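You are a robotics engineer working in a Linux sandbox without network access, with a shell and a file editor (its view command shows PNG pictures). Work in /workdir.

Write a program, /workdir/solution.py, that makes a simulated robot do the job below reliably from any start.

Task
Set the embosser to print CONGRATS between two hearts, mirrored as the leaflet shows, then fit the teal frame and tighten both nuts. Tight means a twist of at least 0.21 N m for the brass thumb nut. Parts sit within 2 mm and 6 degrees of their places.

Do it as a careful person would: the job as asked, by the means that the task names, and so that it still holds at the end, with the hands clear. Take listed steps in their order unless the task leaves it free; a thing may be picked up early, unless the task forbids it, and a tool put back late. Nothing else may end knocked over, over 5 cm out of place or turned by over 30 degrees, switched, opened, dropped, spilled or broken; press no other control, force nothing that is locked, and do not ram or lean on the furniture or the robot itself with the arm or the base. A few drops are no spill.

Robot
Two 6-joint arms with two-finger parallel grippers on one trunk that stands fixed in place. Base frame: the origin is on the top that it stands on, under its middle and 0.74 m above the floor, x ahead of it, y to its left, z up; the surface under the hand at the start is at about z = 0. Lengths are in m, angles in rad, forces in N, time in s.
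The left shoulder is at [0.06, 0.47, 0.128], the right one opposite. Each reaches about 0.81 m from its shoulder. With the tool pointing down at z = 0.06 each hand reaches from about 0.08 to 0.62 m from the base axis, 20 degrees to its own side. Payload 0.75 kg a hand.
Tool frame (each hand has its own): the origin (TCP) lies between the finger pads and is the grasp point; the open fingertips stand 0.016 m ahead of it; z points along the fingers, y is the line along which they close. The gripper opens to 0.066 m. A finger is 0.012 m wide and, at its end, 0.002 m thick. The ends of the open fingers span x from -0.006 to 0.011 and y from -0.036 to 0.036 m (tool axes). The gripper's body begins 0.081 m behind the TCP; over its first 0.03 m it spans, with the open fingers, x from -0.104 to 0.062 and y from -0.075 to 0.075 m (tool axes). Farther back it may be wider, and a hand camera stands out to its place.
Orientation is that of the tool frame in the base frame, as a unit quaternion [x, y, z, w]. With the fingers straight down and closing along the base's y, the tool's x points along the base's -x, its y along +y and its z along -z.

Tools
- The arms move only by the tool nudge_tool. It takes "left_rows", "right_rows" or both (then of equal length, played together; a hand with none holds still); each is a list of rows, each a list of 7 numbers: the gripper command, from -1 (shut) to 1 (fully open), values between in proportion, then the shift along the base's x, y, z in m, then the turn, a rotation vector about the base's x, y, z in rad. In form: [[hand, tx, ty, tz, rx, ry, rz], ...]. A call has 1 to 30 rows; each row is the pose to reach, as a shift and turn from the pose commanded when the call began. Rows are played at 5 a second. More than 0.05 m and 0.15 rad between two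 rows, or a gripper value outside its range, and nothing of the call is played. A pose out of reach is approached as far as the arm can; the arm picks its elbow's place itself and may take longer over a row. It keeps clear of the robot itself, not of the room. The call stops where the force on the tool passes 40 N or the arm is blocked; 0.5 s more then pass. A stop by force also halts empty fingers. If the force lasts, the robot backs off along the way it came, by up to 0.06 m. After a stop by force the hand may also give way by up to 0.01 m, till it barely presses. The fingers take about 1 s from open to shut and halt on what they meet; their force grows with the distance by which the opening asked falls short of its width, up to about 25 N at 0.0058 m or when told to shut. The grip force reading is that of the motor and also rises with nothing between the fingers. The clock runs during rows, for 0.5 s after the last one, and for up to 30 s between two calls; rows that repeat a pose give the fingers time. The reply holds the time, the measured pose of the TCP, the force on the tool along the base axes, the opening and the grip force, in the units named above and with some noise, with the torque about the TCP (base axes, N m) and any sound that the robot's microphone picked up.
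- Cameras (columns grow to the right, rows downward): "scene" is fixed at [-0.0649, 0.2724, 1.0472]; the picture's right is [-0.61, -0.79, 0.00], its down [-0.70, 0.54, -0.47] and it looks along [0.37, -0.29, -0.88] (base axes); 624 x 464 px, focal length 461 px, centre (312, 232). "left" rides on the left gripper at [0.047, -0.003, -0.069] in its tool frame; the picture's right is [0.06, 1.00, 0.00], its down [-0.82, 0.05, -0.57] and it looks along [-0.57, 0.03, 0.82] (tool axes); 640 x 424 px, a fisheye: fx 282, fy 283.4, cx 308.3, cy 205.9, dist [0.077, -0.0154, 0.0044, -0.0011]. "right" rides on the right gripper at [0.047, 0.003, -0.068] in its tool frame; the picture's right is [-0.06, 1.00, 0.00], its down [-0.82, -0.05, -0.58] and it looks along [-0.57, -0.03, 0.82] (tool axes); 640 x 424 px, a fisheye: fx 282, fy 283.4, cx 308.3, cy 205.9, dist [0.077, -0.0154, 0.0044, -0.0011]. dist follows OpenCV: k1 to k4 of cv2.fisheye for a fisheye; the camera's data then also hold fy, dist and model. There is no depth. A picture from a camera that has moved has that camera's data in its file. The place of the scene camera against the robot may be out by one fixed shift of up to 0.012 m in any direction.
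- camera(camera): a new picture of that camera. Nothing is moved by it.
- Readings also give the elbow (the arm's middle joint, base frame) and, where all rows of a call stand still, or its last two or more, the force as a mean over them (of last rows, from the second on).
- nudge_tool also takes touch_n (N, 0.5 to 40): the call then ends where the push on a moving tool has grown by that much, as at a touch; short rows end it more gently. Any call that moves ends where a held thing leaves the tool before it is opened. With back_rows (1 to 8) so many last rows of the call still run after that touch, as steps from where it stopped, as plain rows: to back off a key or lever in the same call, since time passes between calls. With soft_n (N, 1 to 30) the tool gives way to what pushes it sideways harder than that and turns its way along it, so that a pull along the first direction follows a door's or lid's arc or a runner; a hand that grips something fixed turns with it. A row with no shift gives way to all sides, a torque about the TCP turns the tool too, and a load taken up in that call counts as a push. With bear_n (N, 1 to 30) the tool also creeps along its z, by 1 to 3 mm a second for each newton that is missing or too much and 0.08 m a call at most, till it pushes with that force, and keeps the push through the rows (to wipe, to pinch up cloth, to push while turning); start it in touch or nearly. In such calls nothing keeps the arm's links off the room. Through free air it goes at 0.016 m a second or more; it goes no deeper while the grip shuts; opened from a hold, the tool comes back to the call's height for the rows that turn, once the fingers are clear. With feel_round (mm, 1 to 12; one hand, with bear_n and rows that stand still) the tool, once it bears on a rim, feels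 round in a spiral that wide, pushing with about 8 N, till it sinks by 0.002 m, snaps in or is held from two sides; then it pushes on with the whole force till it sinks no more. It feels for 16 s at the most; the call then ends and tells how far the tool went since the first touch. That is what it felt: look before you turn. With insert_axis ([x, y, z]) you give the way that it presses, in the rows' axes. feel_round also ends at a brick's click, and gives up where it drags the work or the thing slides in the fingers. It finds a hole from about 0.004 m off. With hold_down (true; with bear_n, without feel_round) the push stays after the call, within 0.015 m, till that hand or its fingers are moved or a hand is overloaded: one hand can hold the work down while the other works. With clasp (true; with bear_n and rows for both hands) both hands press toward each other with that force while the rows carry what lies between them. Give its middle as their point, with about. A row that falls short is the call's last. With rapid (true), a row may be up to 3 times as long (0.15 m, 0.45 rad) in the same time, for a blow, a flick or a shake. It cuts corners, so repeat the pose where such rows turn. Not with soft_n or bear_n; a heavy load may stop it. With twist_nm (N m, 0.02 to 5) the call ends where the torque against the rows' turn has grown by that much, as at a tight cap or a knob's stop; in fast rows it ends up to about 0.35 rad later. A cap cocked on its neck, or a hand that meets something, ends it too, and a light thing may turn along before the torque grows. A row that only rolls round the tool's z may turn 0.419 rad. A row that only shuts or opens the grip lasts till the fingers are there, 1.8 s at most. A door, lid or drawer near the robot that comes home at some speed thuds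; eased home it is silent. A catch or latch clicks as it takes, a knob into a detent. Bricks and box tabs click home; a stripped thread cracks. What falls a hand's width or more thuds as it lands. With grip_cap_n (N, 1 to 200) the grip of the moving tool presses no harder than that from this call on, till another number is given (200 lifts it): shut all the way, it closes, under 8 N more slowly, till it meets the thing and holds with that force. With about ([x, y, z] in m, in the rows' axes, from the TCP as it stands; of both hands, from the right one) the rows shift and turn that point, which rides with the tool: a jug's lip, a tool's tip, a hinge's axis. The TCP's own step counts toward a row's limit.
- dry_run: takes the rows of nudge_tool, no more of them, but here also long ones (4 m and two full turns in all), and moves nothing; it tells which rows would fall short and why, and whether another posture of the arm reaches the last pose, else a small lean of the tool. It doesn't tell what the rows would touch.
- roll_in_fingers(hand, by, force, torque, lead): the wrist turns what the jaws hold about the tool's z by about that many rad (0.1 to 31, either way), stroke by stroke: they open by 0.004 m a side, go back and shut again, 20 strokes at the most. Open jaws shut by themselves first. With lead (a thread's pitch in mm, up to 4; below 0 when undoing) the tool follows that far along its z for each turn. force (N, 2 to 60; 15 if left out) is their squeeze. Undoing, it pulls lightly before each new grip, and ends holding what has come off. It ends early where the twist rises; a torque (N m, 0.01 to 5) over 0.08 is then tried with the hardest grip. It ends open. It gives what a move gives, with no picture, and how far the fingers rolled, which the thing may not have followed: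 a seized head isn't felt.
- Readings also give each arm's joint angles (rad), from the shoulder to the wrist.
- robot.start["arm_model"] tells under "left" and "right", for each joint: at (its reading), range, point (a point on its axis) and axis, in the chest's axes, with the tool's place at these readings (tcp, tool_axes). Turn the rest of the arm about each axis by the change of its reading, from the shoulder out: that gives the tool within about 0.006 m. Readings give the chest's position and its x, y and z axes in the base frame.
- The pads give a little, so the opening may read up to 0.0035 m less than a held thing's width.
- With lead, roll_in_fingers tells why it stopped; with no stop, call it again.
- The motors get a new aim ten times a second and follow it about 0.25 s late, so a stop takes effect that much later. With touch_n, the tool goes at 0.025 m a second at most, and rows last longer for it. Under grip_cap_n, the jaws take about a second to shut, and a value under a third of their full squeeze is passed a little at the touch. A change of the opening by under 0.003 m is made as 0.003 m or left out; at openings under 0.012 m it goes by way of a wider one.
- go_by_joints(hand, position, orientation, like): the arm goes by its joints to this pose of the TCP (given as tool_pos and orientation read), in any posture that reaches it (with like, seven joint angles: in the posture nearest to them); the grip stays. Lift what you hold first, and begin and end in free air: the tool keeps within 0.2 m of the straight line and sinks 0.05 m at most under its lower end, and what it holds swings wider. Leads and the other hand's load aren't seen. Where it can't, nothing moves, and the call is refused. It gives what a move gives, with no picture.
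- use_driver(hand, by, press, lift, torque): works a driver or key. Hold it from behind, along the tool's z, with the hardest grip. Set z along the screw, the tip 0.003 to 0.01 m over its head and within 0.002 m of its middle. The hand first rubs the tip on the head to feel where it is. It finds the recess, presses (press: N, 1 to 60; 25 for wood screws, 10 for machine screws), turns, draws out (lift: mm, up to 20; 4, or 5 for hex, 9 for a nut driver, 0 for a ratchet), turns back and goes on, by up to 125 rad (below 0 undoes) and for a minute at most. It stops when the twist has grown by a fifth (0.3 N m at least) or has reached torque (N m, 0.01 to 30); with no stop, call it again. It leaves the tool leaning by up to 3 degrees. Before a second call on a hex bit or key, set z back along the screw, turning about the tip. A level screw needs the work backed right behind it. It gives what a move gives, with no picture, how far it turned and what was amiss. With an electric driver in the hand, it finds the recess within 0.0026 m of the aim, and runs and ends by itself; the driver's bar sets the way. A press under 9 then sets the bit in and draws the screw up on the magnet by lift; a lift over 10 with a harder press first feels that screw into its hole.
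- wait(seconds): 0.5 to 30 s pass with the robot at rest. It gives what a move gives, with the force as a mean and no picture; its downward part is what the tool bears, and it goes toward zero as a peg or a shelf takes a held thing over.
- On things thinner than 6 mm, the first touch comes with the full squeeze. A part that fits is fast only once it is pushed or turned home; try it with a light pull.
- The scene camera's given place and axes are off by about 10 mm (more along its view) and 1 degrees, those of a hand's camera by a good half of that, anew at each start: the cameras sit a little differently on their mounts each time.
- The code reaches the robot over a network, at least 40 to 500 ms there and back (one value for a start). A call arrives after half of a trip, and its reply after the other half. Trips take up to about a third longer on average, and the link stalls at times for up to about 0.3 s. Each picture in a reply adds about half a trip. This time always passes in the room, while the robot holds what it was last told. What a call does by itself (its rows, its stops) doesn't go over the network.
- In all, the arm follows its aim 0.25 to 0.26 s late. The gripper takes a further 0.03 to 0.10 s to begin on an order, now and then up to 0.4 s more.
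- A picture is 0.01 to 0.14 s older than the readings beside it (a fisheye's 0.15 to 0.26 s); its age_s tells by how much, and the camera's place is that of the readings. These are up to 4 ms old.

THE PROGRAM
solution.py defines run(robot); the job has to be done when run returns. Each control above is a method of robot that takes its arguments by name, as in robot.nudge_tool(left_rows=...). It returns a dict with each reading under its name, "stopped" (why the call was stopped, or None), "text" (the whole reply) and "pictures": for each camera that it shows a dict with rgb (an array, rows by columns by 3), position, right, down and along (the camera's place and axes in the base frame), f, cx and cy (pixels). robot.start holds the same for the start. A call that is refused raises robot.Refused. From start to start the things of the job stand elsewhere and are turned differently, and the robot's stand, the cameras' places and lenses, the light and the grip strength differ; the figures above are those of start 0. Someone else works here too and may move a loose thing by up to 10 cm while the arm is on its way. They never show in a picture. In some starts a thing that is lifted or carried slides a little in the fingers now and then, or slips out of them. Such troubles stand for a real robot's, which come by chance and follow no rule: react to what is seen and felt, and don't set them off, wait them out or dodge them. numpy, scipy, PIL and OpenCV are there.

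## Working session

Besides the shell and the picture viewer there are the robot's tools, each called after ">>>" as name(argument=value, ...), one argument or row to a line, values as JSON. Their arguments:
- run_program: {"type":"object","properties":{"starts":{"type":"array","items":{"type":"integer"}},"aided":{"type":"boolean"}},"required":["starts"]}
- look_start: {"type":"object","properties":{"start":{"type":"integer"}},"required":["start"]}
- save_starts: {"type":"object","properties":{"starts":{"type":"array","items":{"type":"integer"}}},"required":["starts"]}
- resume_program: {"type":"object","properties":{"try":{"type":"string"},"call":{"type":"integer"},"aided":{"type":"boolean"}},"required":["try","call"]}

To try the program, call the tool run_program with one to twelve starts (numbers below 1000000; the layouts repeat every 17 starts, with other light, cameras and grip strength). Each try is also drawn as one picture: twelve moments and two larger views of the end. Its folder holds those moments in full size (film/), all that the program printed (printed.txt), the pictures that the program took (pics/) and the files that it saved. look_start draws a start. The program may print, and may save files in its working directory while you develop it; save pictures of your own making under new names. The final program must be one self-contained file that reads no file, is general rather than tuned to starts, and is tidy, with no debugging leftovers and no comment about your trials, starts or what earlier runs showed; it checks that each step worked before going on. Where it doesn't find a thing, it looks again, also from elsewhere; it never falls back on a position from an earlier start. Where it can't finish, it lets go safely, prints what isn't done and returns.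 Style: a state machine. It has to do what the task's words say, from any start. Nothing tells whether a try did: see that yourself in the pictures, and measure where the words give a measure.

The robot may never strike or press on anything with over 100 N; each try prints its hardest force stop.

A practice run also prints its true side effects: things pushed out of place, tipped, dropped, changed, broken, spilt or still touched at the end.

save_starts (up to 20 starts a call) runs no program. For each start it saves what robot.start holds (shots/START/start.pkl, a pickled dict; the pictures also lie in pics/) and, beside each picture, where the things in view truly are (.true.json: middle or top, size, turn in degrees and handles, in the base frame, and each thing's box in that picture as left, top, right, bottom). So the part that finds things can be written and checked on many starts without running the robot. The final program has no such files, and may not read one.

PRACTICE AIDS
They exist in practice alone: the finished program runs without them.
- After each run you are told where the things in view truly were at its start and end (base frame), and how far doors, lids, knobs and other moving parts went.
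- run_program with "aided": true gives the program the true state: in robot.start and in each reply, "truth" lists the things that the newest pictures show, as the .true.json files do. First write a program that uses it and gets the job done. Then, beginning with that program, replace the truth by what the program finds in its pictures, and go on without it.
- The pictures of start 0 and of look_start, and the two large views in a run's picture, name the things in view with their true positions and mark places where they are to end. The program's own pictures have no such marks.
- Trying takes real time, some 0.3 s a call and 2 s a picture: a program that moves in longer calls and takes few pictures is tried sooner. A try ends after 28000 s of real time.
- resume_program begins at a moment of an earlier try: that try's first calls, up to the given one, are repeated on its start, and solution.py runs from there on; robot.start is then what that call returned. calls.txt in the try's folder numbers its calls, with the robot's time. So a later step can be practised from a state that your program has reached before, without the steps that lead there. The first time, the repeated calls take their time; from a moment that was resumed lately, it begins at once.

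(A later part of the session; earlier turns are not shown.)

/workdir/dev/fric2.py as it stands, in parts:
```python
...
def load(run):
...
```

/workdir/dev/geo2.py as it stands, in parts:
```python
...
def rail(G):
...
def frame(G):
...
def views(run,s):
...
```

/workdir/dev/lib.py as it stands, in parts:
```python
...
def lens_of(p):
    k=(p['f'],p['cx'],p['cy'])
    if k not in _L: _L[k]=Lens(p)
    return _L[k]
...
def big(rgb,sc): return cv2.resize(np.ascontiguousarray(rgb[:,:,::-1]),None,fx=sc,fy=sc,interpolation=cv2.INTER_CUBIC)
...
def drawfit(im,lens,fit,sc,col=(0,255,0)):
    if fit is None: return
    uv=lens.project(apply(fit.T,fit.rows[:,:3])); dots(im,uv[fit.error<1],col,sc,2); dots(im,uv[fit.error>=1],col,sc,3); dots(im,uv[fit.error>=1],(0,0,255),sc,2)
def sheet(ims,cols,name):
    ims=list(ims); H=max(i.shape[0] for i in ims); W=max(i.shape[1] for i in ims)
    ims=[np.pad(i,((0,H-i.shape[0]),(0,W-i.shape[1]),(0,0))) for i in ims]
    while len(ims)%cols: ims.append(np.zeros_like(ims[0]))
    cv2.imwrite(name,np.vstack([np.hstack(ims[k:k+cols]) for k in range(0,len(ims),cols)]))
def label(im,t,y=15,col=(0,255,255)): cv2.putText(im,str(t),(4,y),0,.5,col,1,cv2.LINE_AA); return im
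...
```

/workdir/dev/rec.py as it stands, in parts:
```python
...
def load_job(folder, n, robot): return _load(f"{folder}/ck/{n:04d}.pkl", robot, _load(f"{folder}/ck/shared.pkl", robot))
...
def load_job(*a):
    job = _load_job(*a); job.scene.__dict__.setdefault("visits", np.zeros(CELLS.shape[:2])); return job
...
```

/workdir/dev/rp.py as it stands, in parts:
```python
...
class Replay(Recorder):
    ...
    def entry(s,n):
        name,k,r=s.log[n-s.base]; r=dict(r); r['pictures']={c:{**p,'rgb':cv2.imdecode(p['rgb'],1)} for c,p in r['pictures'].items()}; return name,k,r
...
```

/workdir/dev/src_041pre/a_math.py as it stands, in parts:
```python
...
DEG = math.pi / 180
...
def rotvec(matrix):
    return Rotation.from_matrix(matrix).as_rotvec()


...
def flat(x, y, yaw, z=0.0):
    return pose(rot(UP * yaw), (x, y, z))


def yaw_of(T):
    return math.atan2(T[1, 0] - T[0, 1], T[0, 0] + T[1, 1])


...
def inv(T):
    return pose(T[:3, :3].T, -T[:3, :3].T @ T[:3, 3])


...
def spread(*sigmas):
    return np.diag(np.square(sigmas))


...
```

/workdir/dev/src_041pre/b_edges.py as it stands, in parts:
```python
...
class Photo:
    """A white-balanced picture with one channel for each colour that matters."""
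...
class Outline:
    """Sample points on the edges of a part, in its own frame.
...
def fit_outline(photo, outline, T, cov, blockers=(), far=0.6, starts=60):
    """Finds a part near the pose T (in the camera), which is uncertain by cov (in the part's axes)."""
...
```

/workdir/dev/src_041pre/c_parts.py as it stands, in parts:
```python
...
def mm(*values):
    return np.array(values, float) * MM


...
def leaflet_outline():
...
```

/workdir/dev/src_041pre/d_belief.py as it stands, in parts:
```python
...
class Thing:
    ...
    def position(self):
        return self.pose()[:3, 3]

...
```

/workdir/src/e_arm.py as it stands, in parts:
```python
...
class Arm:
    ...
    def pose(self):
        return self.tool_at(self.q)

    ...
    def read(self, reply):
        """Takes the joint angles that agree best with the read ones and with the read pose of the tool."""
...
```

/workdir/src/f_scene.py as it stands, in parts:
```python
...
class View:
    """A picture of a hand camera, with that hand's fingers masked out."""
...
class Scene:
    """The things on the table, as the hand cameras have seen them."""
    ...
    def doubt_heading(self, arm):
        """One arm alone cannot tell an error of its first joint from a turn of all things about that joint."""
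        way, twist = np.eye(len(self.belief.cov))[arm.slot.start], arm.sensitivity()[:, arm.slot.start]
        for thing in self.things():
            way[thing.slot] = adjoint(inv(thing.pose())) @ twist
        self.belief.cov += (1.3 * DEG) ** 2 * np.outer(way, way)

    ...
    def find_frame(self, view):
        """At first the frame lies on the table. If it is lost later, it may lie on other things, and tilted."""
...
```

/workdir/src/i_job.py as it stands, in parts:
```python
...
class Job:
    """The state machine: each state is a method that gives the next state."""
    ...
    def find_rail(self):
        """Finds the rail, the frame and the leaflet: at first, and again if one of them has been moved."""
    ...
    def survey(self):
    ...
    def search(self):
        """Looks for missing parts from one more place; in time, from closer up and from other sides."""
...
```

View /workdir/runs/041_start125/film.png

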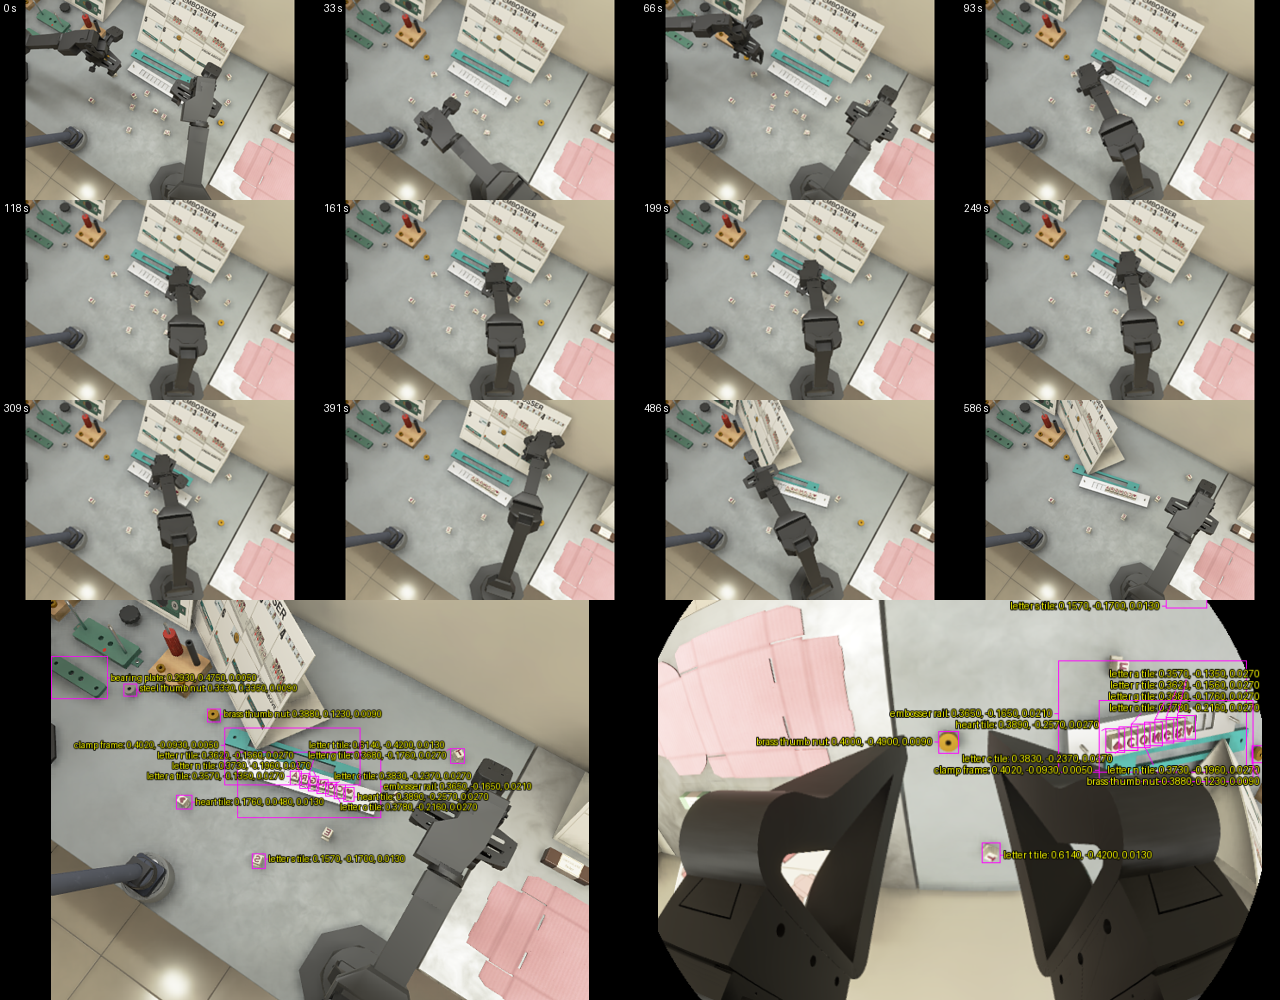

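```bash
cd /workdir; sed -n 1,32p runs/041_start125/trace.txt | cut -c1-170; cat > dev/t85.py <<'E'
exec(open('/workdir/dev/rp.py').read().split("if __name__")[0])
np.set_printoptions(precision=3)
for run in sorted(glob.glob('/workdir/runs/041_*')):
    cks=sorted(int(f[:4]) for f in os.listdir(run+'/ck') if f[0] in '01')
    o=[]
    for k in (cks[1],cks[2],cks[min(8,len(cks)-1)],cks[-1]):
        job=load_job(run,k,None); l=job.scene.leaflet
        o.append(f"{k}:{l.position()} {yaw_of(l.pose())/DEG:.0f}")
    print(run[-3:],int(run[-3:])%17,*o)
E
python3 dev/t85.py; grep -n "def leaflet_outline" -B3 -A22 src/c_parts.py
```

```text
0 t=0 find_rail  right
   pic 3 right  parts 
   pic 5 right rail:180/194 frame:142/174 parts [A][E][♥][R][G]
   pic 7 right rail:149/152 frame:49/60 parts [A][E][♥][R]G[N][P]
7 t=22 survey  right
   pic 9 right rail:158/161 frame:147/180 parts [A][E][♥][R][G][N]P[C]
   pic 11 right rail:191/211 frame:213/245 parts AE[♥][R]G[N]PC[S][♥]
   pic 13 right rail:219/246 frame:208/237 parts [A]E♥RG[N]P[C][S]♥
   pic 15 right rail:129/149 frame:125/138 parts [A][E]♥RGNP[C][S]♥
   pic 17 right rail:65/68 frame:70/82 parts AE♥RG[N]P[C][S]♥
   pic 19 right rail:39/39 parts AE♥RGNP[C]S♥[O][n]
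   pic 21 right rail:200/204 frame:45/75 parts AE♥RGN[P]CS♥[O][n]
   pic 23 right rail:14/14! frame:56/56 parts AE♥RGNPCS♥[O]n
   pic 25 right frame:59/61 parts AE♥RGNPCS♥[O]n[T]
   pic 28 left rail:233/241 frame:118/154 parts AE[♥][R][G]NPCS♥OnT[n]
   pic 30 left rail:120/123 frame:153/165 parts AE♥RGNPCS♥OnTn
   pic 32 left rail:164/170 frame:49/58 parts AE♥R[G]NPCS♥OnT[n]
   pic 34 left rail:16/17! frame:64/76 parts AE[♥]R[G][N]PCS[♥]OnT[n]
   pic 36 left rail:32/36 frame:82/101 parts AE♥RGNPCS♥OnTn
36 t=80 choose  left
   grip right [300.  -97.3  -0.1] direct True cost 0.2 open 0.038 q [1.02, 0.44, 1.65, -0.05, 1.06, 1.39] cpu 0.3
36 t=80 approach tile 1 (heart) left
   pic 40 right rail:97/104 frame:139/143 parts AE[♥][R][G][N]PCS♥OnTn
40 t=93 grasp tile 1 (heart) right
   opening 0.018
43 t=101 choose tile 1 (heart) right
43 t=101 carry tile 1 (heart) right
   pic 45 right rail:76/76 frame:63/64 ♥:53/55 parts [A][E]RGNPCS♥OnTn held [ -1.1   0.1  -1.1   0.4 -12.3  -1. ]
45 t=105 seat tile 1 (heart) right
   pic 47 right rail:68/71 frame:59/61 ♥:52/56 parts [A]ERGNPCS♥OnTn held [ -1.1   0.2  -0.9  -0.2 -18.3  -2.1]
   turn 48 [-2.1 -3.5  0.4] got [ 0.5  0.1  0.4 -3.7 -6.4  2.2] at [-0.6  1.2  9.2  3.8 10.  -0.5]
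   turn 49 [ 0.7  2.7 -0.8] got [-0.3 -0.   0.   0.7 -1.2 -0.3] at [-0.8  1.4  9.2  4.5 11.2 -0.9]
114 12 7:[ 0.587 -0.132 -0.   ] -88 36:[ 0.589 -0.138 -0.   ] -88 56:[ 0.59  -0.138 -0.   ] -88 570:[ 0.591 -0.138 -0.   ] -88
115 13 3:[ 0.453 -0.158  0.003] -92 32:[ 0.444 -0.142  0.004] -90 52:[ 0.444 -0.141  0.004] -90 664:[ 0.446 -0.14   0.004] -90
116 14 9:[ 0.446 -0.138 -0.   ] -88 38:[ 0.449 -0.151  0.004] -89 60:[ 0.449 -0.151  0.004] -89 657:[ 0.45  -0.151  0.004] -89
117 15 3:[ 0.445 -0.251 -0.002] -90 32:[ 0.441 -0.253  0.002] -89 52:[ 0.442 -0.252  0.002] -89 621:[ 0.444 -0.252  0.002] -89
118 16 7:[ 0.548 -0.152 -0.   ] -90 36:[ 0.549 -0.164  0.004] -92 56:[ 0.549 -0.164  0.004] -92 711:[ 0.551 -0.164  0.004] -92
119 0 3:[ 0.45  -0.112 -0.001] -96 32:[ 0.438 -0.115  0.004] -91 50:[ 0.439 -0.114  0.004] -91 627:[ 0.44  -0.115  0.004] -91
120 1 3:[ 0.447 -0.098 -0.003] -94 32:[ 0.445 -0.103  0.002] -92 54:[ 0.446 -0.102  0.002] -92 581:[ 0.447 -0.103  0.003] -92
121 2 7:[ 0.559 -0.191 -0.   ] -88 36:[ 0.556 -0.2    0.004] -89 58:[ 0.557 -0.2    0.004] -89 107:[ 0.557 -0.2    0.004] -89
122 3 5:[ 0.549 -0.087 -0.   ] -88 34:[ 0.55  -0.087  0.004] -88 55:[ 0.551 -0.086  0.004] -88 761:[ 0.553 -0.087  0.004] -88
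123 4 3:[ 0.449 -0.184 -0.003] -87 32:[ 0.44  -0.175  0.003] -88 51:[ 0.44  -0.174  0.003] -88 632:[ 0.442 -0.175  0.003] -88
124 5 5:[ 0.508 -0.266 -0.   ] -89 34:[ 0.502 -0.274  0.004] -90 59:[ 0.503 -0.273  0.004] -90 571:[ 0.504 -0.274  0.004] -90
125 6 7:[ 0.645 -0.154 -0.001] -91 36:[ 0.655 -0.17  -0.   ] -92 56:[ 0.656 -0.17  -0.   ] -92 298:[ 0.657 -0.169 -0.   ] -92
81-    return tilt_of(T) > 20 * DEG
82-
83-
84:def leaflet_outline():
85-    page = pose(rot(X_AXIS * (math.pi / 2 - PAGE_LEAN)))
86-    sheet = Outline([(mm(-210, 0, -2), mm(210, 320, 0))])
87-    sheet.line(mm(-210, 2, 0), mm(210, 2, 0), 8 * MM, Y_AXIS)
88-    for s in (-1, 1):
89-        sheet.line(mm(s * 210, 2, 0), mm(s * 210, 200, 0), 8 * MM, -s * X_AXIS)
90-    return Outline().joined(sheet, page)
91-
92-
93-def finger_outline(opening):
94-    edges = (((-0.5, 0.1, 14), (-21, 5.8, -42.4), -X_AXIS, 2.5),       # both ends, the light side, the pitch
95-             ((1.5, 0, 15.7), (10, 0, 15.8), UP, 1.4),
96-             ((8.5, 5.5, -29.3), (10.7, 6.7, -40.8), -X_AXIS, 2),
97-             ((11.7, 6.8, -43.5), (18.2, 7.4, -50.3), -X_AXIS, 1.6),
98-             ((19.1, 7.7, -55.6), (12.1, 7.2, -55.9), UP, 1.4),
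99-             ((9.5, 1.8, 16.6), (18.6, 21.8, -28.9), X_AXIS, 2.1))
100-    fingers = Outline()
101-    for s in (-1, 1):
102-        for a, b, rising, pitch in edges:
103-            a, b = [(mm(*end) + opening / 2 * Y_AXIS) * (1, s, 1) for end in (a, b)]
104-            fingers.line(a, b, pitch * MM, rising, trim=0)
105-    return fingers
106-
```

```bash
cd /workdir; cat > dev/t86.py <<'E'
exec(open('/workdir/dev/rp.py').read().split("if __name__")[0])
run='041_start125'; R=Replay(run); job=Job(R); ims=[]
fl=Scene.find_leaflet
def f(s,v):
    fl(s,v); im=big(R.entry(R.n)[2]['pictures'][v.arm.side]['rgb'],1)
    if s.leaflet:
        ft=v.attempts.get(s.leaflet); print(R.n,s.leaflet.position(),ft and (ft.count,ft.share)); drawfit(im,v.arm.lens,ft,1)
    else: print(R.n,'none')
    ims.append(label(im,R.n))
Scene.find_leaflet=f
job.find_rail()
for n in (9,23,25,30): ims.append(label(big(list(R.entry(n)[2]['pictures'].values())[0]['rgb'],1),n))
sheet(ims,2,'/workdir/dev/a.png')
E
python3 dev/t86.py
```

```text
3 none
5 none
5 none
7 [ 0.6 -0.2 -0. ] (47, 0.8245614035087719)
```

View /workdir/dev/a.png

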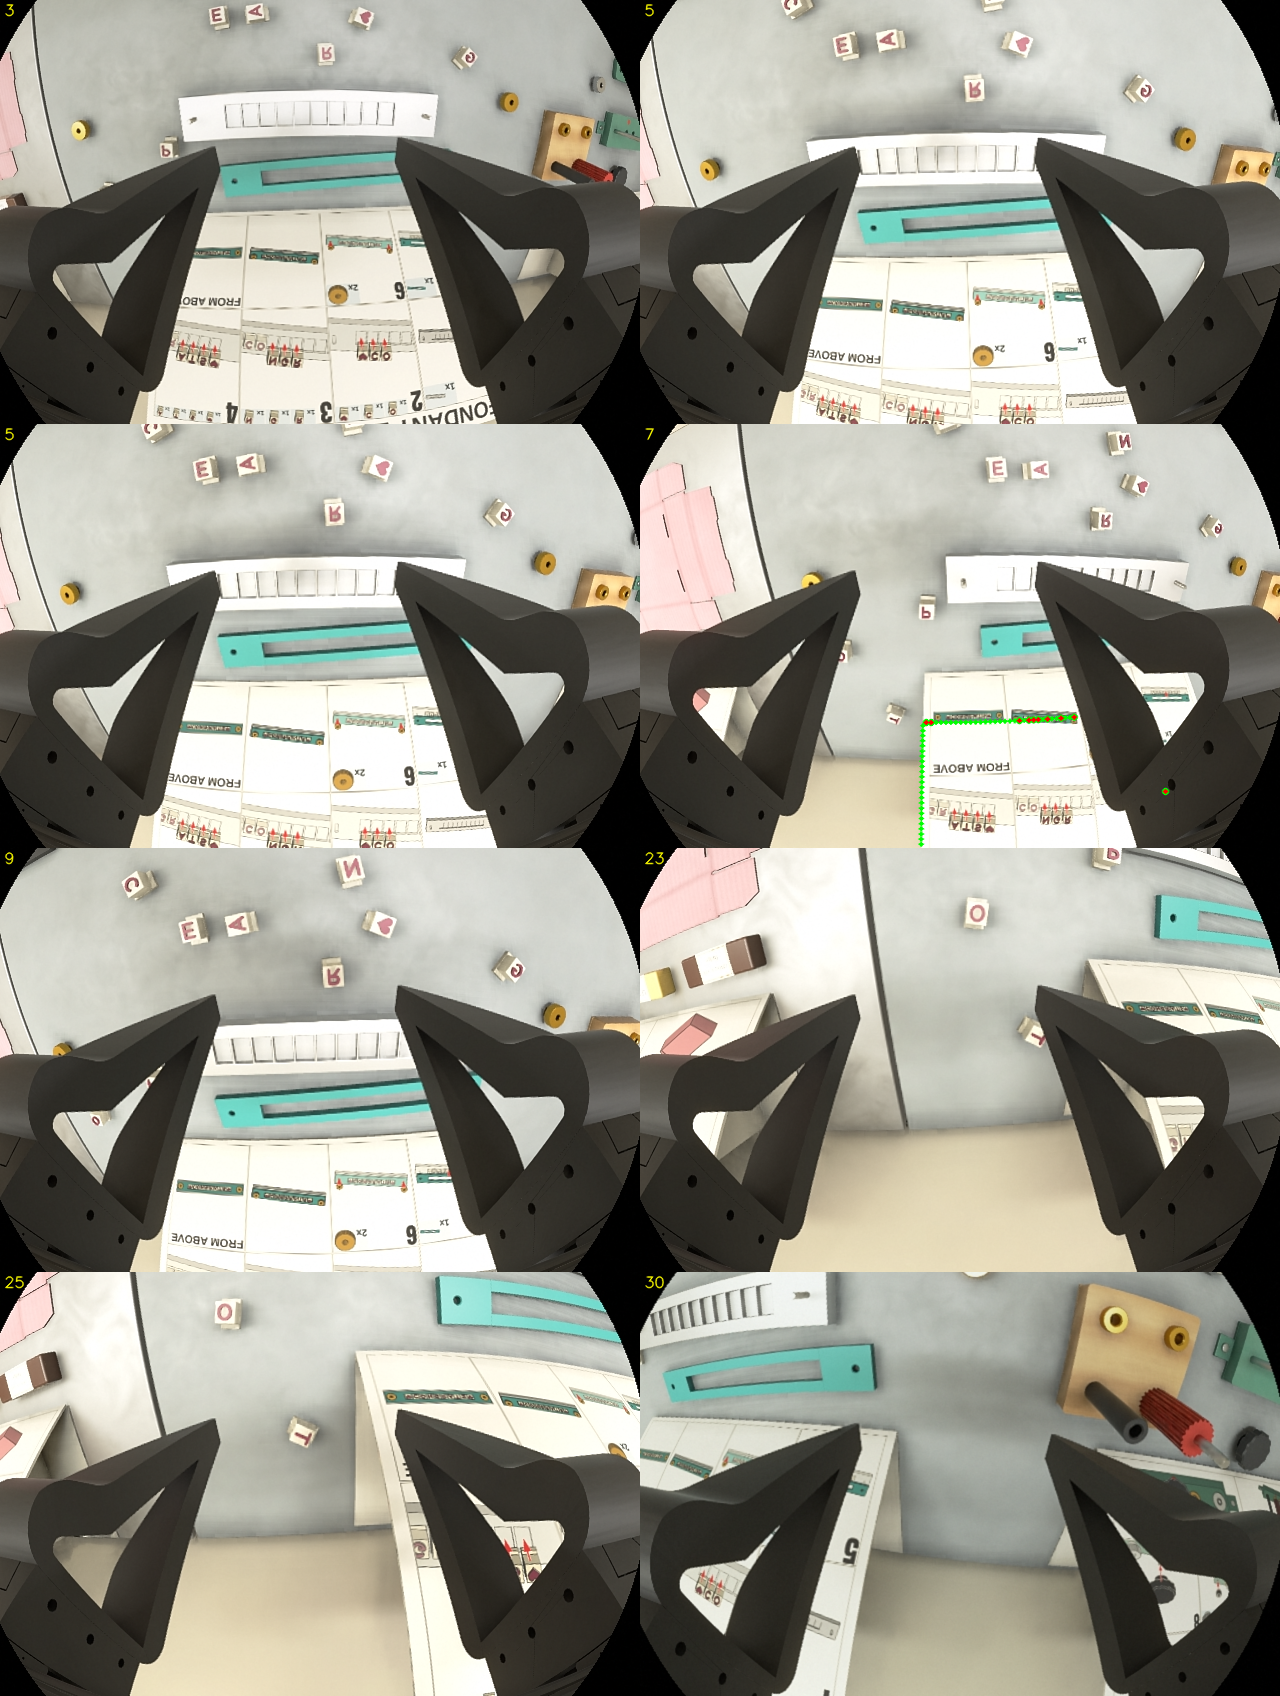

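```bash
cd /workdir; ls shots | tr '\n' ' '; cat > dev/t87.py <<'E'
exec(open('/workdir/dev/rp.py').read().split("if __name__")[0])
np.set_printoptions(precision=3)
TR={}
for f in sorted(glob.glob('/workdir/shots/*/pics/*.true.json')):
    s=int(f.split('/')[3]); d=json.load(open(f)); d=d if isinstance(d,list) else d.get('things',d)
    for t in d:
        if 'leaflet' in t['name'] and abs(t['centre'][1]+.15)<.2: TR[s%17]=t
for k in sorted(TR): print(k,TR[k]['name'],TR[k]['centre'],TR[k]['size'],TR[k]['yaw'])
pickle.dump(TR,open('/workdir/dev/leaf_truth.pkl','wb'))
E
python3 dev/t87.py; cat src/b_edges.py | sed -n 1,140p
```

```text
0 1 10 11 12 13 14 15 16 2 3 4 5 6 7 8 9 
# ---------------------------------------------------------------- pictures and outline fitting

class Lens:
    """The fisheye of a hand camera."""

    def __init__(self, picture):
        self.f = np.array([picture["f"], picture.get("fy", picture["f"])], float)
        self.c = np.array([picture["cx"], picture["cy"]], float)
        self.k = np.array(picture["dist"], float)
        self.shape = picture["rgb"].shape[:2]
        v, u = np.mgrid[:self.shape[0], :self.shape[1]]
        self.grid = self.rays(np.stack([u, v], -1)).astype(np.float32)
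        self.inside = self.grid[..., 2] > math.cos(60 * DEG)

    def _bend(self, t):
        t2 = t * t
        return 1 + t2 * (self.k[0] + t2 * (self.k[1] + t2 * (self.k[2] + t2 * self.k[3])))

    def project(self, X):
        r = np.hypot(X[..., 0], X[..., 1]) + 1e-12
        t = np.minimum(np.arctan2(r, X[..., 2]), 1.6)
        return X[..., :2] * (t * self._bend(t) / r)[..., None] * self.f + self.c

    def rays(self, uv):
        xy = (np.asarray(uv, float) - self.c) / self.f
        bent = np.linalg.norm(xy, axis=-1) + 1e-12
        t = bent
        for _ in range(10):
            t = bent / self._bend(t)
        return np.concatenate([xy * (np.sin(t) / bent)[..., None], np.cos(t)[..., None]], -1)


class Photo:
    """A white-balanced picture with one channel for each colour that matters."""

    def __init__(self, rgb, lens):
        self.lens = lens
        img = cv2.GaussianBlur(rgb.astype(np.float32), (0, 0), 0.6)
        some = img[::4, ::4][lens.inside[::4, ::4]]
        top = some.max(1)
        grey = some[(top > 0.55 * np.percentile(top, 75)) & (top < 250)]
        chroma = np.log(grey[:, [0, 2]] + 1) - np.log(grey[:, 1:2] + 1)
        cast = np.median(chroma, 0)
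        for radius in (0.15, 0.08, 0.05):
            near = np.linalg.norm(chroma - cast, axis=1) < radius
            if near.any():
                cast = np.median(chroma[near], 0)
        level = np.median(grey[:, 1])
        balanced = img / (np.exp([cast[0], 0, cast[1]]) * level).astype(np.float32)
        red, green, blue = np.log(balanced + 0.08).transpose(2, 0, 1)
        yellow, glare = (red + green) / 2 - blue, self._glare(img)
        self.channels = {"light": np.log(balanced.mean(2) + 0.25), "red": red - 1.3 * green + 0.3 * blue,
                         "teal": (green + blue) / 2 - red, "yellow": yellow,
                         "yellow or glare": np.maximum(yellow, 0.9 * glare - 0.1),
                         "brass": np.maximum(balanced @ np.float32([0.6, 0.4, -1]), 1.4 * glare - 1)}
        self.clear = lens.inside.copy()

    @staticmethod
    def _glare(img):
        """Where polished brass may be too bright to show its colour: small patches that are burnt out."""
        bright = img[..., :2].min(2)
        around = cv2.resize(cv2.medianBlur(bright[::8, ::8].astype(np.uint8), 17), bright.shape[::-1])
        floor = around.clip(233, 247).astype(np.float32) + 3
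        return np.clip((bright - floor) / (0.75 * (255 - floor)), 0, 1) * (around < 247)

    def sample(self, channel, uv):
        uv = np.asarray(uv, np.float32)
        return cv2.remap(self.channels[channel], uv[..., 0], uv[..., 1], cv2.INTER_LINEAR,
                         borderMode=cv2.BORDER_REPLICATE)

    def shows(self, uv):
        h, w = self.clear.shape
        u, v = np.round(uv[..., 0]).astype(int), np.round(uv[..., 1]).astype(int)
        return (u > 1) & (u < w - 2) & (v > 1) & (v < h - 2) & self.clear[v.clip(0, h - 1), u.clip(0, w - 1)]


CHANNELS = ("light", "red", "teal", "brass")
BLEED = np.array([0, 0, 0, 0.6])        # pixels by which a bright ground eats into an edge of each channel


class Outline:
    """Sample points on the edges of a part, in its own frame.

    Each has its tangent, the way along which the channel rises (zero if either way may),
    and a face that must look at the camera. Boxes (low and high corner) hide what lies behind them.
    """

    def __init__(self, boxes=()):
        self.rows = np.zeros((0, 14))
        self.boxes = [(np.eye(4), np.array(lo, float), np.array(hi, float)) for lo, hi in boxes]

    def add(self, points, tangents, rising=(0, 0, 0), face=(0, 0, 0), channel="light", tag=0):
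        rows = np.zeros((len(points), 14))
        rows[:, 0:3], rows[:, 3:6], rows[:, 6:9], rows[:, 9:12] = points, unit(tangents), rising, unit(face)
        rows[:, 12], rows[:, 13] = CHANNELS.index(channel), tag
        self.rows = np.vstack([self.rows, rows])

    def line(self, a, b, pitch, *args, trim=1.2 * MM, **kwargs):
        a, b = np.array(a, float), np.array(b, float)
        length = np.linalg.norm(b - a)
        count = max(1, round((length - 2 * trim) / pitch))
        along = (trim + (np.arange(count) + 0.5) / count * (length - 2 * trim)) / length
        self.add(a + along[:, None] * (b - a), b - a, *args, **kwargs)

    def circle(self, centre, radius, count, outward, **kwargs):
        angles = np.arange(count) * 2 * math.pi / count
        out = np.stack([np.cos(angles), np.sin(angles), 0 * angles], 1)
        self.add(np.array(centre) + radius * out, np.cross(UP, out), outward * out, **kwargs)

    def joined(self, other, T=np.eye(4)):
        both = Outline()
        rows = other.rows.copy()
        rows[:, :12] = (rows[:, :12].reshape(-1, 4, 3) @ T[:3, :3].T).reshape(-1, 12)
        rows[:, :3] += T[:3, 3]
        both.rows = np.vstack([self.rows, rows])
        both.boxes = self.boxes + moved_boxes(other.boxes, T)
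        return both


def moved_boxes(boxes, T):
    return [(T @ B, lo, hi) for B, lo, hi in boxes]


def hidden(points, eye, boxes, grow=0.0):
    """Which points lie behind one of the boxes, seen from the eye."""
    out = np.zeros(len(points), bool)
    for B, lo, hi in boxes:
        back = inv(B)
        start = apply(back, points)
        way = apply(back, eye) - start
        way[np.abs(way) < 1e-9] = 1e-9
        a, b = (lo - grow - start) / way, (hi + grow - start) / way
        enter, leave = np.minimum(a, b).max(1), np.maximum(a, b).min(1)
        out |= (enter < leave) & (leave > 0) & (enter < 1)
    return out


class Fit:
    """Result of an outline fit: the pose in the camera, how firmly and which way the edges pull, and what matched."""
```

```bash
cd /workdir; cat > dev/t87.py <<'E'
exec(open('/workdir/dev/rp.py').read().split("if __name__")[0])
np.set_printoptions(precision=3)
by=collections.defaultdict(list)
for run in sorted(glob.glob('/workdir/runs/03[4-79]_*')+glob.glob('/workdir/runs/04[01]_*')):
    try:
        cks=sorted(int(f[:4]) for f in os.listdir(run+'/ck') if f[0] in '01')
        job=load_job(run,cks[min(3,len(cks)-1)],None); l=job.scene.leaflet
        s=int(run.split('start')[1]); by[s%17].append((os.path.basename(run),*l.position()[:2]*1e3,yaw_of(l.pose())/DEG))
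    except Exception as e: print(run,repr(e)[:50])
for k in sorted(by): print(k,' | '.join('%s %.0f %.0f %.0f'%(e[0].replace('_start','/'),*e[1:]) for e in by[k]))
pickle.dump({k:np.median([e[1:] for e in v],0) for k,v in by.items()},open('/workdir/dev/leaf_truth.pkl','wb'))
E
python3 dev/t87.py
```

```text
/workdir/runs/034_start0 IndexError('list index out of range')
/workdir/runs/034_start51 IndexError('list index out of range')
0 035/68 439 -115 -91 | 036/85 438 -115 -91 | 037/102 437 -124 -91 | 040/102 437 -124 -91 | 041/119 438 -114 -91
1 035/69 444 -88 -91 | 037/103 446 -104 -92 | 039/69 445 -87 -91 | 041/120 445 -103 -92
2 036/87 555 -200 -89 | 037/104 556 -200 -89 | 040/104 558 -202 -89 | 041/121 557 -201 -89
3 035/71 549 -87 -88 | 036/88 550 -86 -88 | 037/105 550 -87 -88 | 040/105 550 -87 -88 | 041/122 551 -86 -88
4 035/72 439 -181 -88 | 036/89 441 -173 -88 | 037/106 439 -180 -88 | 041/123 440 -175 -88
5 035/73 502 -273 -90 | 037/107 503 -274 -90 | 041/124 502 -274 -90
6 035/74 546 -155 -91 | 037/108 547 -155 -91 | 041/125 655 -170 -92
7 036/92 485 -181 -89 | 037/109 483 -171 -89 | 039/109 483 -172 -89
8 035/76 437 -136 -90 | 037/110 438 -134 -90 | 040/110 438 -135 -90
9 035/77 451 -167 -91 | 036/94 451 -168 -91 | 037/111 449 -173 -90
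10 036/95 494 -190 -90 | 037/112 494 -191 -90
11 035/79 548 -161 -87 | 036/96 548 -160 -87 | 037/113 549 -160 -87 | 039/113 548 -161 -87 | 039/62 548 -161 -87
12 036/97 508 -124 -88 | 041/114 589 -138 -88
13 035/81 443 -131 -90 | 036/98 444 -132 -90 | 041/115 443 -141 -90
14 035/82 450 -142 -89 | 041/116 449 -151 -89
15 036/100 440 -243 -89 | 039/100 440 -244 -89 | 041/117 442 -253 -89
16 035/84 549 -164 -92 | 036/101 549 -164 -92 | 039/101 551 -161 -92 | 041/118 549 -164 -92
```

```bash
cd /workdir; cat > dev/t88.py <<'E'
exec(open('/workdir/dev/rp.py').read().split("if __name__")[0])
cv2.setNumThreads(1)
out=[]; runs=sorted(glob.glob('/workdir/runs/03[5-7]_*')+glob.glob('/workdir/runs/041_*'))[int(sys.argv[1])::2]
obs=Scene.observe
Scene.find_parts=lambda s,v:None
for run in runs:
    run=os.path.basename(run); R=Replay(run); R.log=R.log[:60]; job=Job(R); views=[]
    def observe(s,arm):
        v=obs(s,arm); views.append(dict(run=run,n=R.n,png=R.log[R.n][2]['pictures'][arm.side]['rgb'],pic={k:x for k,x in R.log[R.n][2]['pictures'][arm.side].items() if k!='rgb'},clear=np.packbits(v.photo.clear),cam=arm.camera.pose(),side=arm.side,state=job.state.name,q=arm.q.copy())); return v
    Scene.observe=observe
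    try: job.state=job.find_rail(); job.survey()
    except BaseException as e: print(run,repr(e)[:80])
    for v in views: v['rail']=job.scene.rail.pose(); v['frame']=job.scene.frame.pose(); v['leaflet']=job.scene.leaflet.pose(); v['clutter']=job.scene.clutter
    out+=views
pickle.dump(out,open(f'/workdir/dev/leafviews{sys.argv[1]}.pkl','wb')); print(len(out))
E
(OMP_NUM_THREADS=1 OPENBLAS_NUM_THREADS=1 python3 dev/t88.py 0 > /tmp/l0.txt 2>&1 &  OMP_NUM_THREADS=1 OPENBLAS_NUM_THREADS=1 python3 dev/t88.py 1 > /tmp/l1.txt 2>&1; wait); cat /tmp/l0.txt /tmp/l1.txt; sed -n 140,224p src/b_edges.py; grep -n "PAGE_LEAN" src/c_parts.py | head -2
```

```text
035_start76 Interrupted('the left arm fell short')
036_start97 Interrupted('the right arm fell short')
037_start108 Interrupted('the right arm fell short')
Traceback (most recent call last):
  File "/workdir/dev/t88.py", line 13, in <module>
    for v in views: v['rail']=job.scene.rail.pose(); v['frame']=job.scene.frame.pose(); v['leaflet']=job.scene.leaflet.pose(); v['clutter']=job.scene.clutter
                                                                                                     ^^^^^^^^^^^^^^^^^^^^^^
AttributeError: 'NoneType' object has no attribute 'pose'
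035_start77 Interrupted('the right arm fell short')
036_start94 Interrupted('the right arm fell short')
037_start113 Interrupted('the right arm fell short')
Traceback (most recent call last):
  File "/workdir/dev/t88.py", line 13, in <module>
    for v in views: v['rail']=job.scene.rail.pose(); v['frame']=job.scene.frame.pose(); v['leaflet']=job.scene.leaflet.pose(); v['clutter']=job.scene.clutter
                                                                                                     ^^^^^^^^^^^^^^^^^^^^^^
AttributeError: 'NoneType' object has no attribute 'pose'
    """Result of an outline fit: the pose in the camera, how firmly and which way the edges pull, and what matched."""

    def __init__(self, T, info, pull, rows, error):
        self.T, self.info, self.pull, self.rows, self.error = T, info, pull, rows, error
        self.count = int(np.sum(error < 1.0))
        self.share = self.count / max(len(error), 1)

    def share_of(self, tag, if_none=0.0):
        error = self.error[self.rows[:, 13] == tag]
        return float(np.mean(error < 1.0)) if len(error) > 3 else if_none

    def turned(self, angle):
        """The same fit, for a part that looks alike when it is turned by this angle."""
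        turn = flat(0, 0, angle)
        A = adjoint(turn)
        return Fit(self.T @ turn, A.T @ self.info @ A, A.T @ self.pull, self.rows, self.error)


def edge_candidates(photo, outline, T, reach, blockers, far):
    """For each visible outline point: the edges along its normal, and how a small step moves it there."""
    rows, eye = outline.rows, inv(T)[:3, 3]
    to_eye = eye - rows[:, :3]
    uv = photo.lens.project(apply(T, rows[:, :3]))
    keep = photo.shows(uv) & (np.sum(unit(to_eye) * rows[:, 9:12], 1) >= np.where(rows[:, 9:12].any(1), 0.06, -1))
    keep &= np.linalg.norm(to_eye, axis=1) < far
    keep[keep] = ~hidden(rows[keep, :3], eye, outline.boxes, -0.15 * MM)
    keep[keep] = ~hidden(rows[keep, :3], eye, blockers, 1.2 * MM)
    rows, uv = rows[keep], uv[keep]
    if len(rows) < 6:
        return None
    points = rows[:, :3]
    flow = np.stack([(photo.lens.project(apply(T, points + 1e-5 * axis)) - uv) / 1e-5 for axis in np.eye(3)], -1)
    tangent = unit(np.einsum("nij,nj->ni", flow, rows[:, 3:6]))
    normal = tangent[:, ::-1] * [-1, 1]
    across = np.einsum("ni,nij->nj", normal, flow)
    sign = np.sign(np.sum(across * rows[:, 6:9], 1))
    s = np.arange(-reach - 1.5, reach + 1.6, 0.5)
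    slope = np.zeros((len(rows), len(s) - 4))
    for index in np.unique(rows[:, 12]):
        mine = rows[:, 12] == index
        line = uv[mine, None] + normal[mine, None] * s[:, None]
        profile = sum(photo.sample(CHANNELS[int(index)], line + side * tangent[mine, None]) for side in (-1.2, 0, 1.2))
        slope[mine] = (profile[:, 4:] + profile[:, 3:-1] - profile[:, 1:-3] - profile[:, :-4]) / 9
    slope = np.where(sign[:, None] == 0, np.abs(slope), slope * sign[:, None])
    before, here, after = slope[:, :-2], slope[:, 1:-1], slope[:, 2:]
    peaks = np.where((here > before) & (here >= after) & (here > 0.008), here, 0)
    place = s[3:-3] + 0.25 * (before - after) / np.minimum(before - 2 * here + after, -1e-9)
    place -= (sign * BLEED[rows[:, 12].astype(int)])[:, None]
    best = np.argsort(-peaks, 1)[:, :4]
    peaks, place = np.take_along_axis(peaks, best, 1), np.take_along_axis(place, best, 1)
    weight = peaks / (peaks + 0.02) * np.sqrt(peaks / (peaks[:, :1] + 1e-9))
    return rows, np.hstack([across, np.cross(points, across)]), np.where(peaks > 0, place, 1e3), weight


def fit_outline(photo, outline, T, cov, blockers=(), far=0.6, starts=60):
    """Finds a part near the pose T (in the camera), which is uncertain by cov (in the part's axes)."""
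    prior = np.linalg.inv(cov)
    rng = np.random.default_rng(0)
    total = np.zeros(6)
    found = edge_candidates(photo, outline, T, 1, blockers, far)
    if found is None:
        return None
    wide = float(np.clip(2.5 * np.sqrt(np.percentile(np.einsum("ni,ij,nj->n", found[1], cov, found[1]), 80)), 3, 40))
    for reach, tries, widths in ((wide, starts, np.geomspace(max(wide / 4, 1.5), 1.0, 9)),
                                 (max(3.0, wide / 4), 1, (1.5, 1.0, 1.0, 0.7)), (2.5, 1, (0.7, 0.6, 0.5, 0.5))):
        found = edge_candidates(photo, outline, T @ step_to_pose(total), round(reach), blockers, far)
        if found is None:
            return None
        rows, J, place, weight = found
        outer = (J[:, :, None] * J[:, None, :]).reshape(len(J), 36)
        steps = rng.standard_normal((tries, 6)) @ np.linalg.cholesky(cov).T
        steps[0] = 0
        for width in widths:
            miss = place - (steps @ J.T)[..., None]
            pull = weight / (1 + (miss / width) ** 2) ** 2
            trust = pull / (pull.sum(2, keepdims=True) + 0.1) / (2 * width ** 2)
            info = (trust.sum(2) @ outer).reshape(-1, 6, 6)
            force = (trust * miss).sum(2) @ J - (steps + total) @ prior
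            steps = steps + np.linalg.solve(info + prior, force[..., None])[..., 0]
        miss = place - (steps @ J.T)[..., None]
        score = (weight / (1 + miss ** 2)).max(2).sum(1)
        best = int(np.argmax(score - 0.5 * np.einsum("mi,ij,mj->m", steps + total, prior, steps + total)))
        total = pose_to_step(step_to_pose(total) @ step_to_pose(steps[best]))
    return Fit(T @ step_to_pose(total), info[best], prior @ total, rows, np.abs(miss[best]).min(1))

11:PAGE_LEAN = 34 * DEG
85:    page = pose(rot(X_AXIS * (math.pi / 2 - PAGE_LEAN)))
```

```bash
cd /workdir; cat > dev/t88.py <<'E'
exec(open('/workdir/dev/rp.py').read().split("if __name__")[0])
cv2.setNumThreads(1)
out=[]; runs=sorted(glob.glob('/workdir/runs/03[5-7]_*')+glob.glob('/workdir/runs/041_*'))[int(sys.argv[1])::2]
Scene.find_parts=lambda s,v:None
for run in runs:
    tr=open(run+'/trace.txt').read(); k1=int(re.search(r'(\d+) t=\d+ survey',tr)[1]); k2=int(re.search(r'(\d+) t=\d+ choose',tr)[1])
    run=os.path.basename(run); R=Replay(run); R.log=R.log[:60]; sc=Scene(R); views=[]; first=True
    for n in range(1,k2+1):
        nm,kw,r=R.entry(n)
        if nm!='camera':
            for a in sc.arms:
                if a.side+'_rows' in kw and nm=='nudge_tool': a.read(r)
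            continue
        arm=sc.arms[kw['camera']=='left']; R.n=n-1
        if arm.side=='left' and first: sc.doubt_heading(sc.arms[0]); first=False
        v=sc.observe(arm)
        if n<=k1:
            if sc.frame in v.seen or sc.find_frame(v):
                if sc.rail not in v.seen: sc.find_rail(v)
        if sc.rail is None: continue
        views.append(dict(run=run,n=n,png=R.log[n][2]['pictures'][arm.side]['rgb'],pic={k:x for k,x in R.log[n][2]['pictures'][arm.side].items() if k!='rgb'},clear=np.packbits(v.photo.clear),cam=arm.camera.pose(),side=arm.side,early=n<=k1,rail=sc.rail.pose(),frame=sc.frame.pose()))
    out+=views
pickle.dump(out,open(f'/workdir/dev/leafviews{sys.argv[1]}.pkl','wb')); print(len(out))
E
(OMP_NUM_THREADS=1 OPENBLAS_NUM_THREADS=1 python3 dev/t88.py 0 > /tmp/l0.txt 2>&1 &  OMP_NUM_THREADS=1 OPENBLAS_NUM_THREADS=1 python3 dev/t88.py 1 > /tmp/l1.txt 2>&1; wait); cat /tmp/l0.txt /tmp/l1.txt
```

```text
387
378
```

```bash
cd /workdir; cat > dev/t89.py <<'E'
exec(open('/workdir/dev/lib.py').read())
cv2.setNumThreads(1)
TR=pickle.load(open('/workdir/dev/leaf_truth.pkl','rb')); TR[12]=np.array([508,-124,-88.]); TR[6]=np.array([547,-155,-91.])
V=pickle.load(open('/workdir/dev/leafviews0.pkl','rb'))+pickle.load(open('/workdir/dev/leafviews1.pkl','rb'))
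class O: pass
def mk(d):
    rgb=cv2.imdecode(d['png'],1); L=lens_of({**d['pic'],'rgb':rgb}); v=View.__new__(View); v.photo=Photo(rgb,L); v.photo.clear=np.unpackbits(d['clear']).reshape(L.shape)>0
    v.arm=O(); v.arm.lens=L; v.arm.camera=O(); v.arm.camera.pose=lambda:d['cam']; v.arm.camera.position=lambda:d['cam'][:3,3]; v.rgb=rgb; return v
def truth(d): return TR[int(d['run'].split('start')[1])%17]
def err(d,T): return np.r_[T[:2,3]*1e3,yaw_of(T)/DEG]-truth(d)
if __name__=='__main__':
    # side edges: offsets of the left and right edges from the consensus model
    res=collections.defaultdict(list); full=leaflet_outline()
    for d in V:
        if d['early']: continue
        t=truth(d); T=flat(t[0]/1e3,t[1]/1e3,t[2]*DEG); v=mk(d)
        for s in (-1,1):
            o=Outline(); o.rows=full.rows[(full.rows[:,0]*s>0.2095)|(np.abs(full.rows[:,0])<.2095)]
            f=fit_outline(v.photo,o,inv(d['cam'])@T,spread(*mm(12,4,1),.01,.002,.01),starts=100)
            if f and f.share>.85 and np.sum((np.abs(f.rows[:,0])>.2095)&(f.error<1))>10 and np.sum((np.abs(f.rows[:,0])<.2095)&(f.error<1))>8:
                P=inv(T)@d['cam']@f.T; res[int(d['run'].split('start')[1])%17,s,d['side']].append((P[0,3]*1e3,rotvec(P[:3,:3])[0]/DEG))
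    for k in range(17): print(k,*[f"{s}{a[0]} n={len(res[k,s,a])} {np.median(res[k,s,a],0).round(1)} sd {np.std(res[k,s,a],0)[0]:.1f} |" for s in (-1,1) for a in ('right','left') if res[k,s,a]])
E
time python3 dev/t89.py
```

```text
0 -1r n=3 [2.  0.5] sd 0.4 | -1l n=16 [8.4 0.2] sd 2.2 | 1r n=16 [10.7  0.1] sd 2.1 |
1 -1r n=2 [3.6 0.6] sd 1.2 | -1l n=11 [16.8  0. ] sd 1.8 | 1r n=9 [13.4  0.1] sd 5.0 |
2 -1r n=4 [-9.1  0.2] sd 5.4 | -1l n=9 [0.5 0.1] sd 1.7 | 1r n=11 [-6.9  0.1] sd 5.1 |
3 -1r n=2 [-15.5   0.6] sd 1.3 | -1l n=19 [0.2 0.1] sd 2.9 | 1r n=17 [-7.9  0.4] sd 5.0 |
4 -1r n=6 [-5.7  0.6] sd 7.6 | -1l n=9 [4.1 0.1] sd 0.7 | 1r n=16 [2.3 0.3] sd 7.4 |
5 -1r n=11 [-7.4  0.1] sd 2.0 | -1l n=4 [-0.4  0.9] sd 1.3 | 1r n=14 [0.1 0.3] sd 2.1 |
6 -1r n=3 [-20.3   0.4] sd 0.2 | -1l n=9 [-0.7  0.2] sd 2.4 | 1r n=9 [-14.4   0. ] sd 3.2 |
7 -1r n=3 [-15.1   0.6] sd 0.8 | -1l n=6 [0.9 0. ] sd 2.2 | 1r n=9 [-8.6  0.3] sd 2.5 |
8 -1r n=1 [3.5 0.6] sd 0.0 | -1l n=7 [8.3 0. ] sd 2.2 | 1r n=8 [11.6  0.2] sd 2.6 |
9 -1r n=4 [-4.7  0.6] sd 4.7 | -1l n=9 [2.9 0.1] sd 2.2 | 1r n=13 [3.5 0.2] sd 5.1 |
10 -1r n=3 [-16.5   0.4] sd 1.0 | -1l n=7 [0.6 0.1] sd 1.7 | 1r n=9 [-9.4  0.1] sd 2.5 |
11 -1r n=3 [-5.5  0.3] sd 9.6 | -1l n=11 [1.3 0.1] sd 2.0 | 1r n=9 [-1.1  0.1] sd 9.6 |
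12 -1r n=1 [-7.8  0.6] sd 0.0 | -1l n=6 [5.6 0. ] sd 2.3 | 1r n=5 [0.8 0. ] sd 9.5 |
13 -1r n=5 [17.4  0.6] sd 4.8 | -1l n=10 [8.8 0.1] sd 2.2 | 1r n=13 [22.7  0.3] sd 3.9 |
14 -1r n=2 [-10.3   0.6] sd 0.8 | -1l n=6 [6.2 0.1] sd 1.5 | 1r n=8 [-0.8  0.2] sd 2.1 |
15 -1r n=5 [-3.   0.3] sd 1.8 | -1l n=3 [0.4 0.9] sd 1.0 | 1r n=10 [2.2 0.6] sd 2.4 |
16 -1r n=3 [-14.7   0.3] sd 4.4 | -1l n=11 [-0.   0.3] sd 3.2 | 1r n=9 [-10.5   0.2] sd 7.2 |
real	0m59.091s
user	0m54.448s
sys	0m0.455s
```

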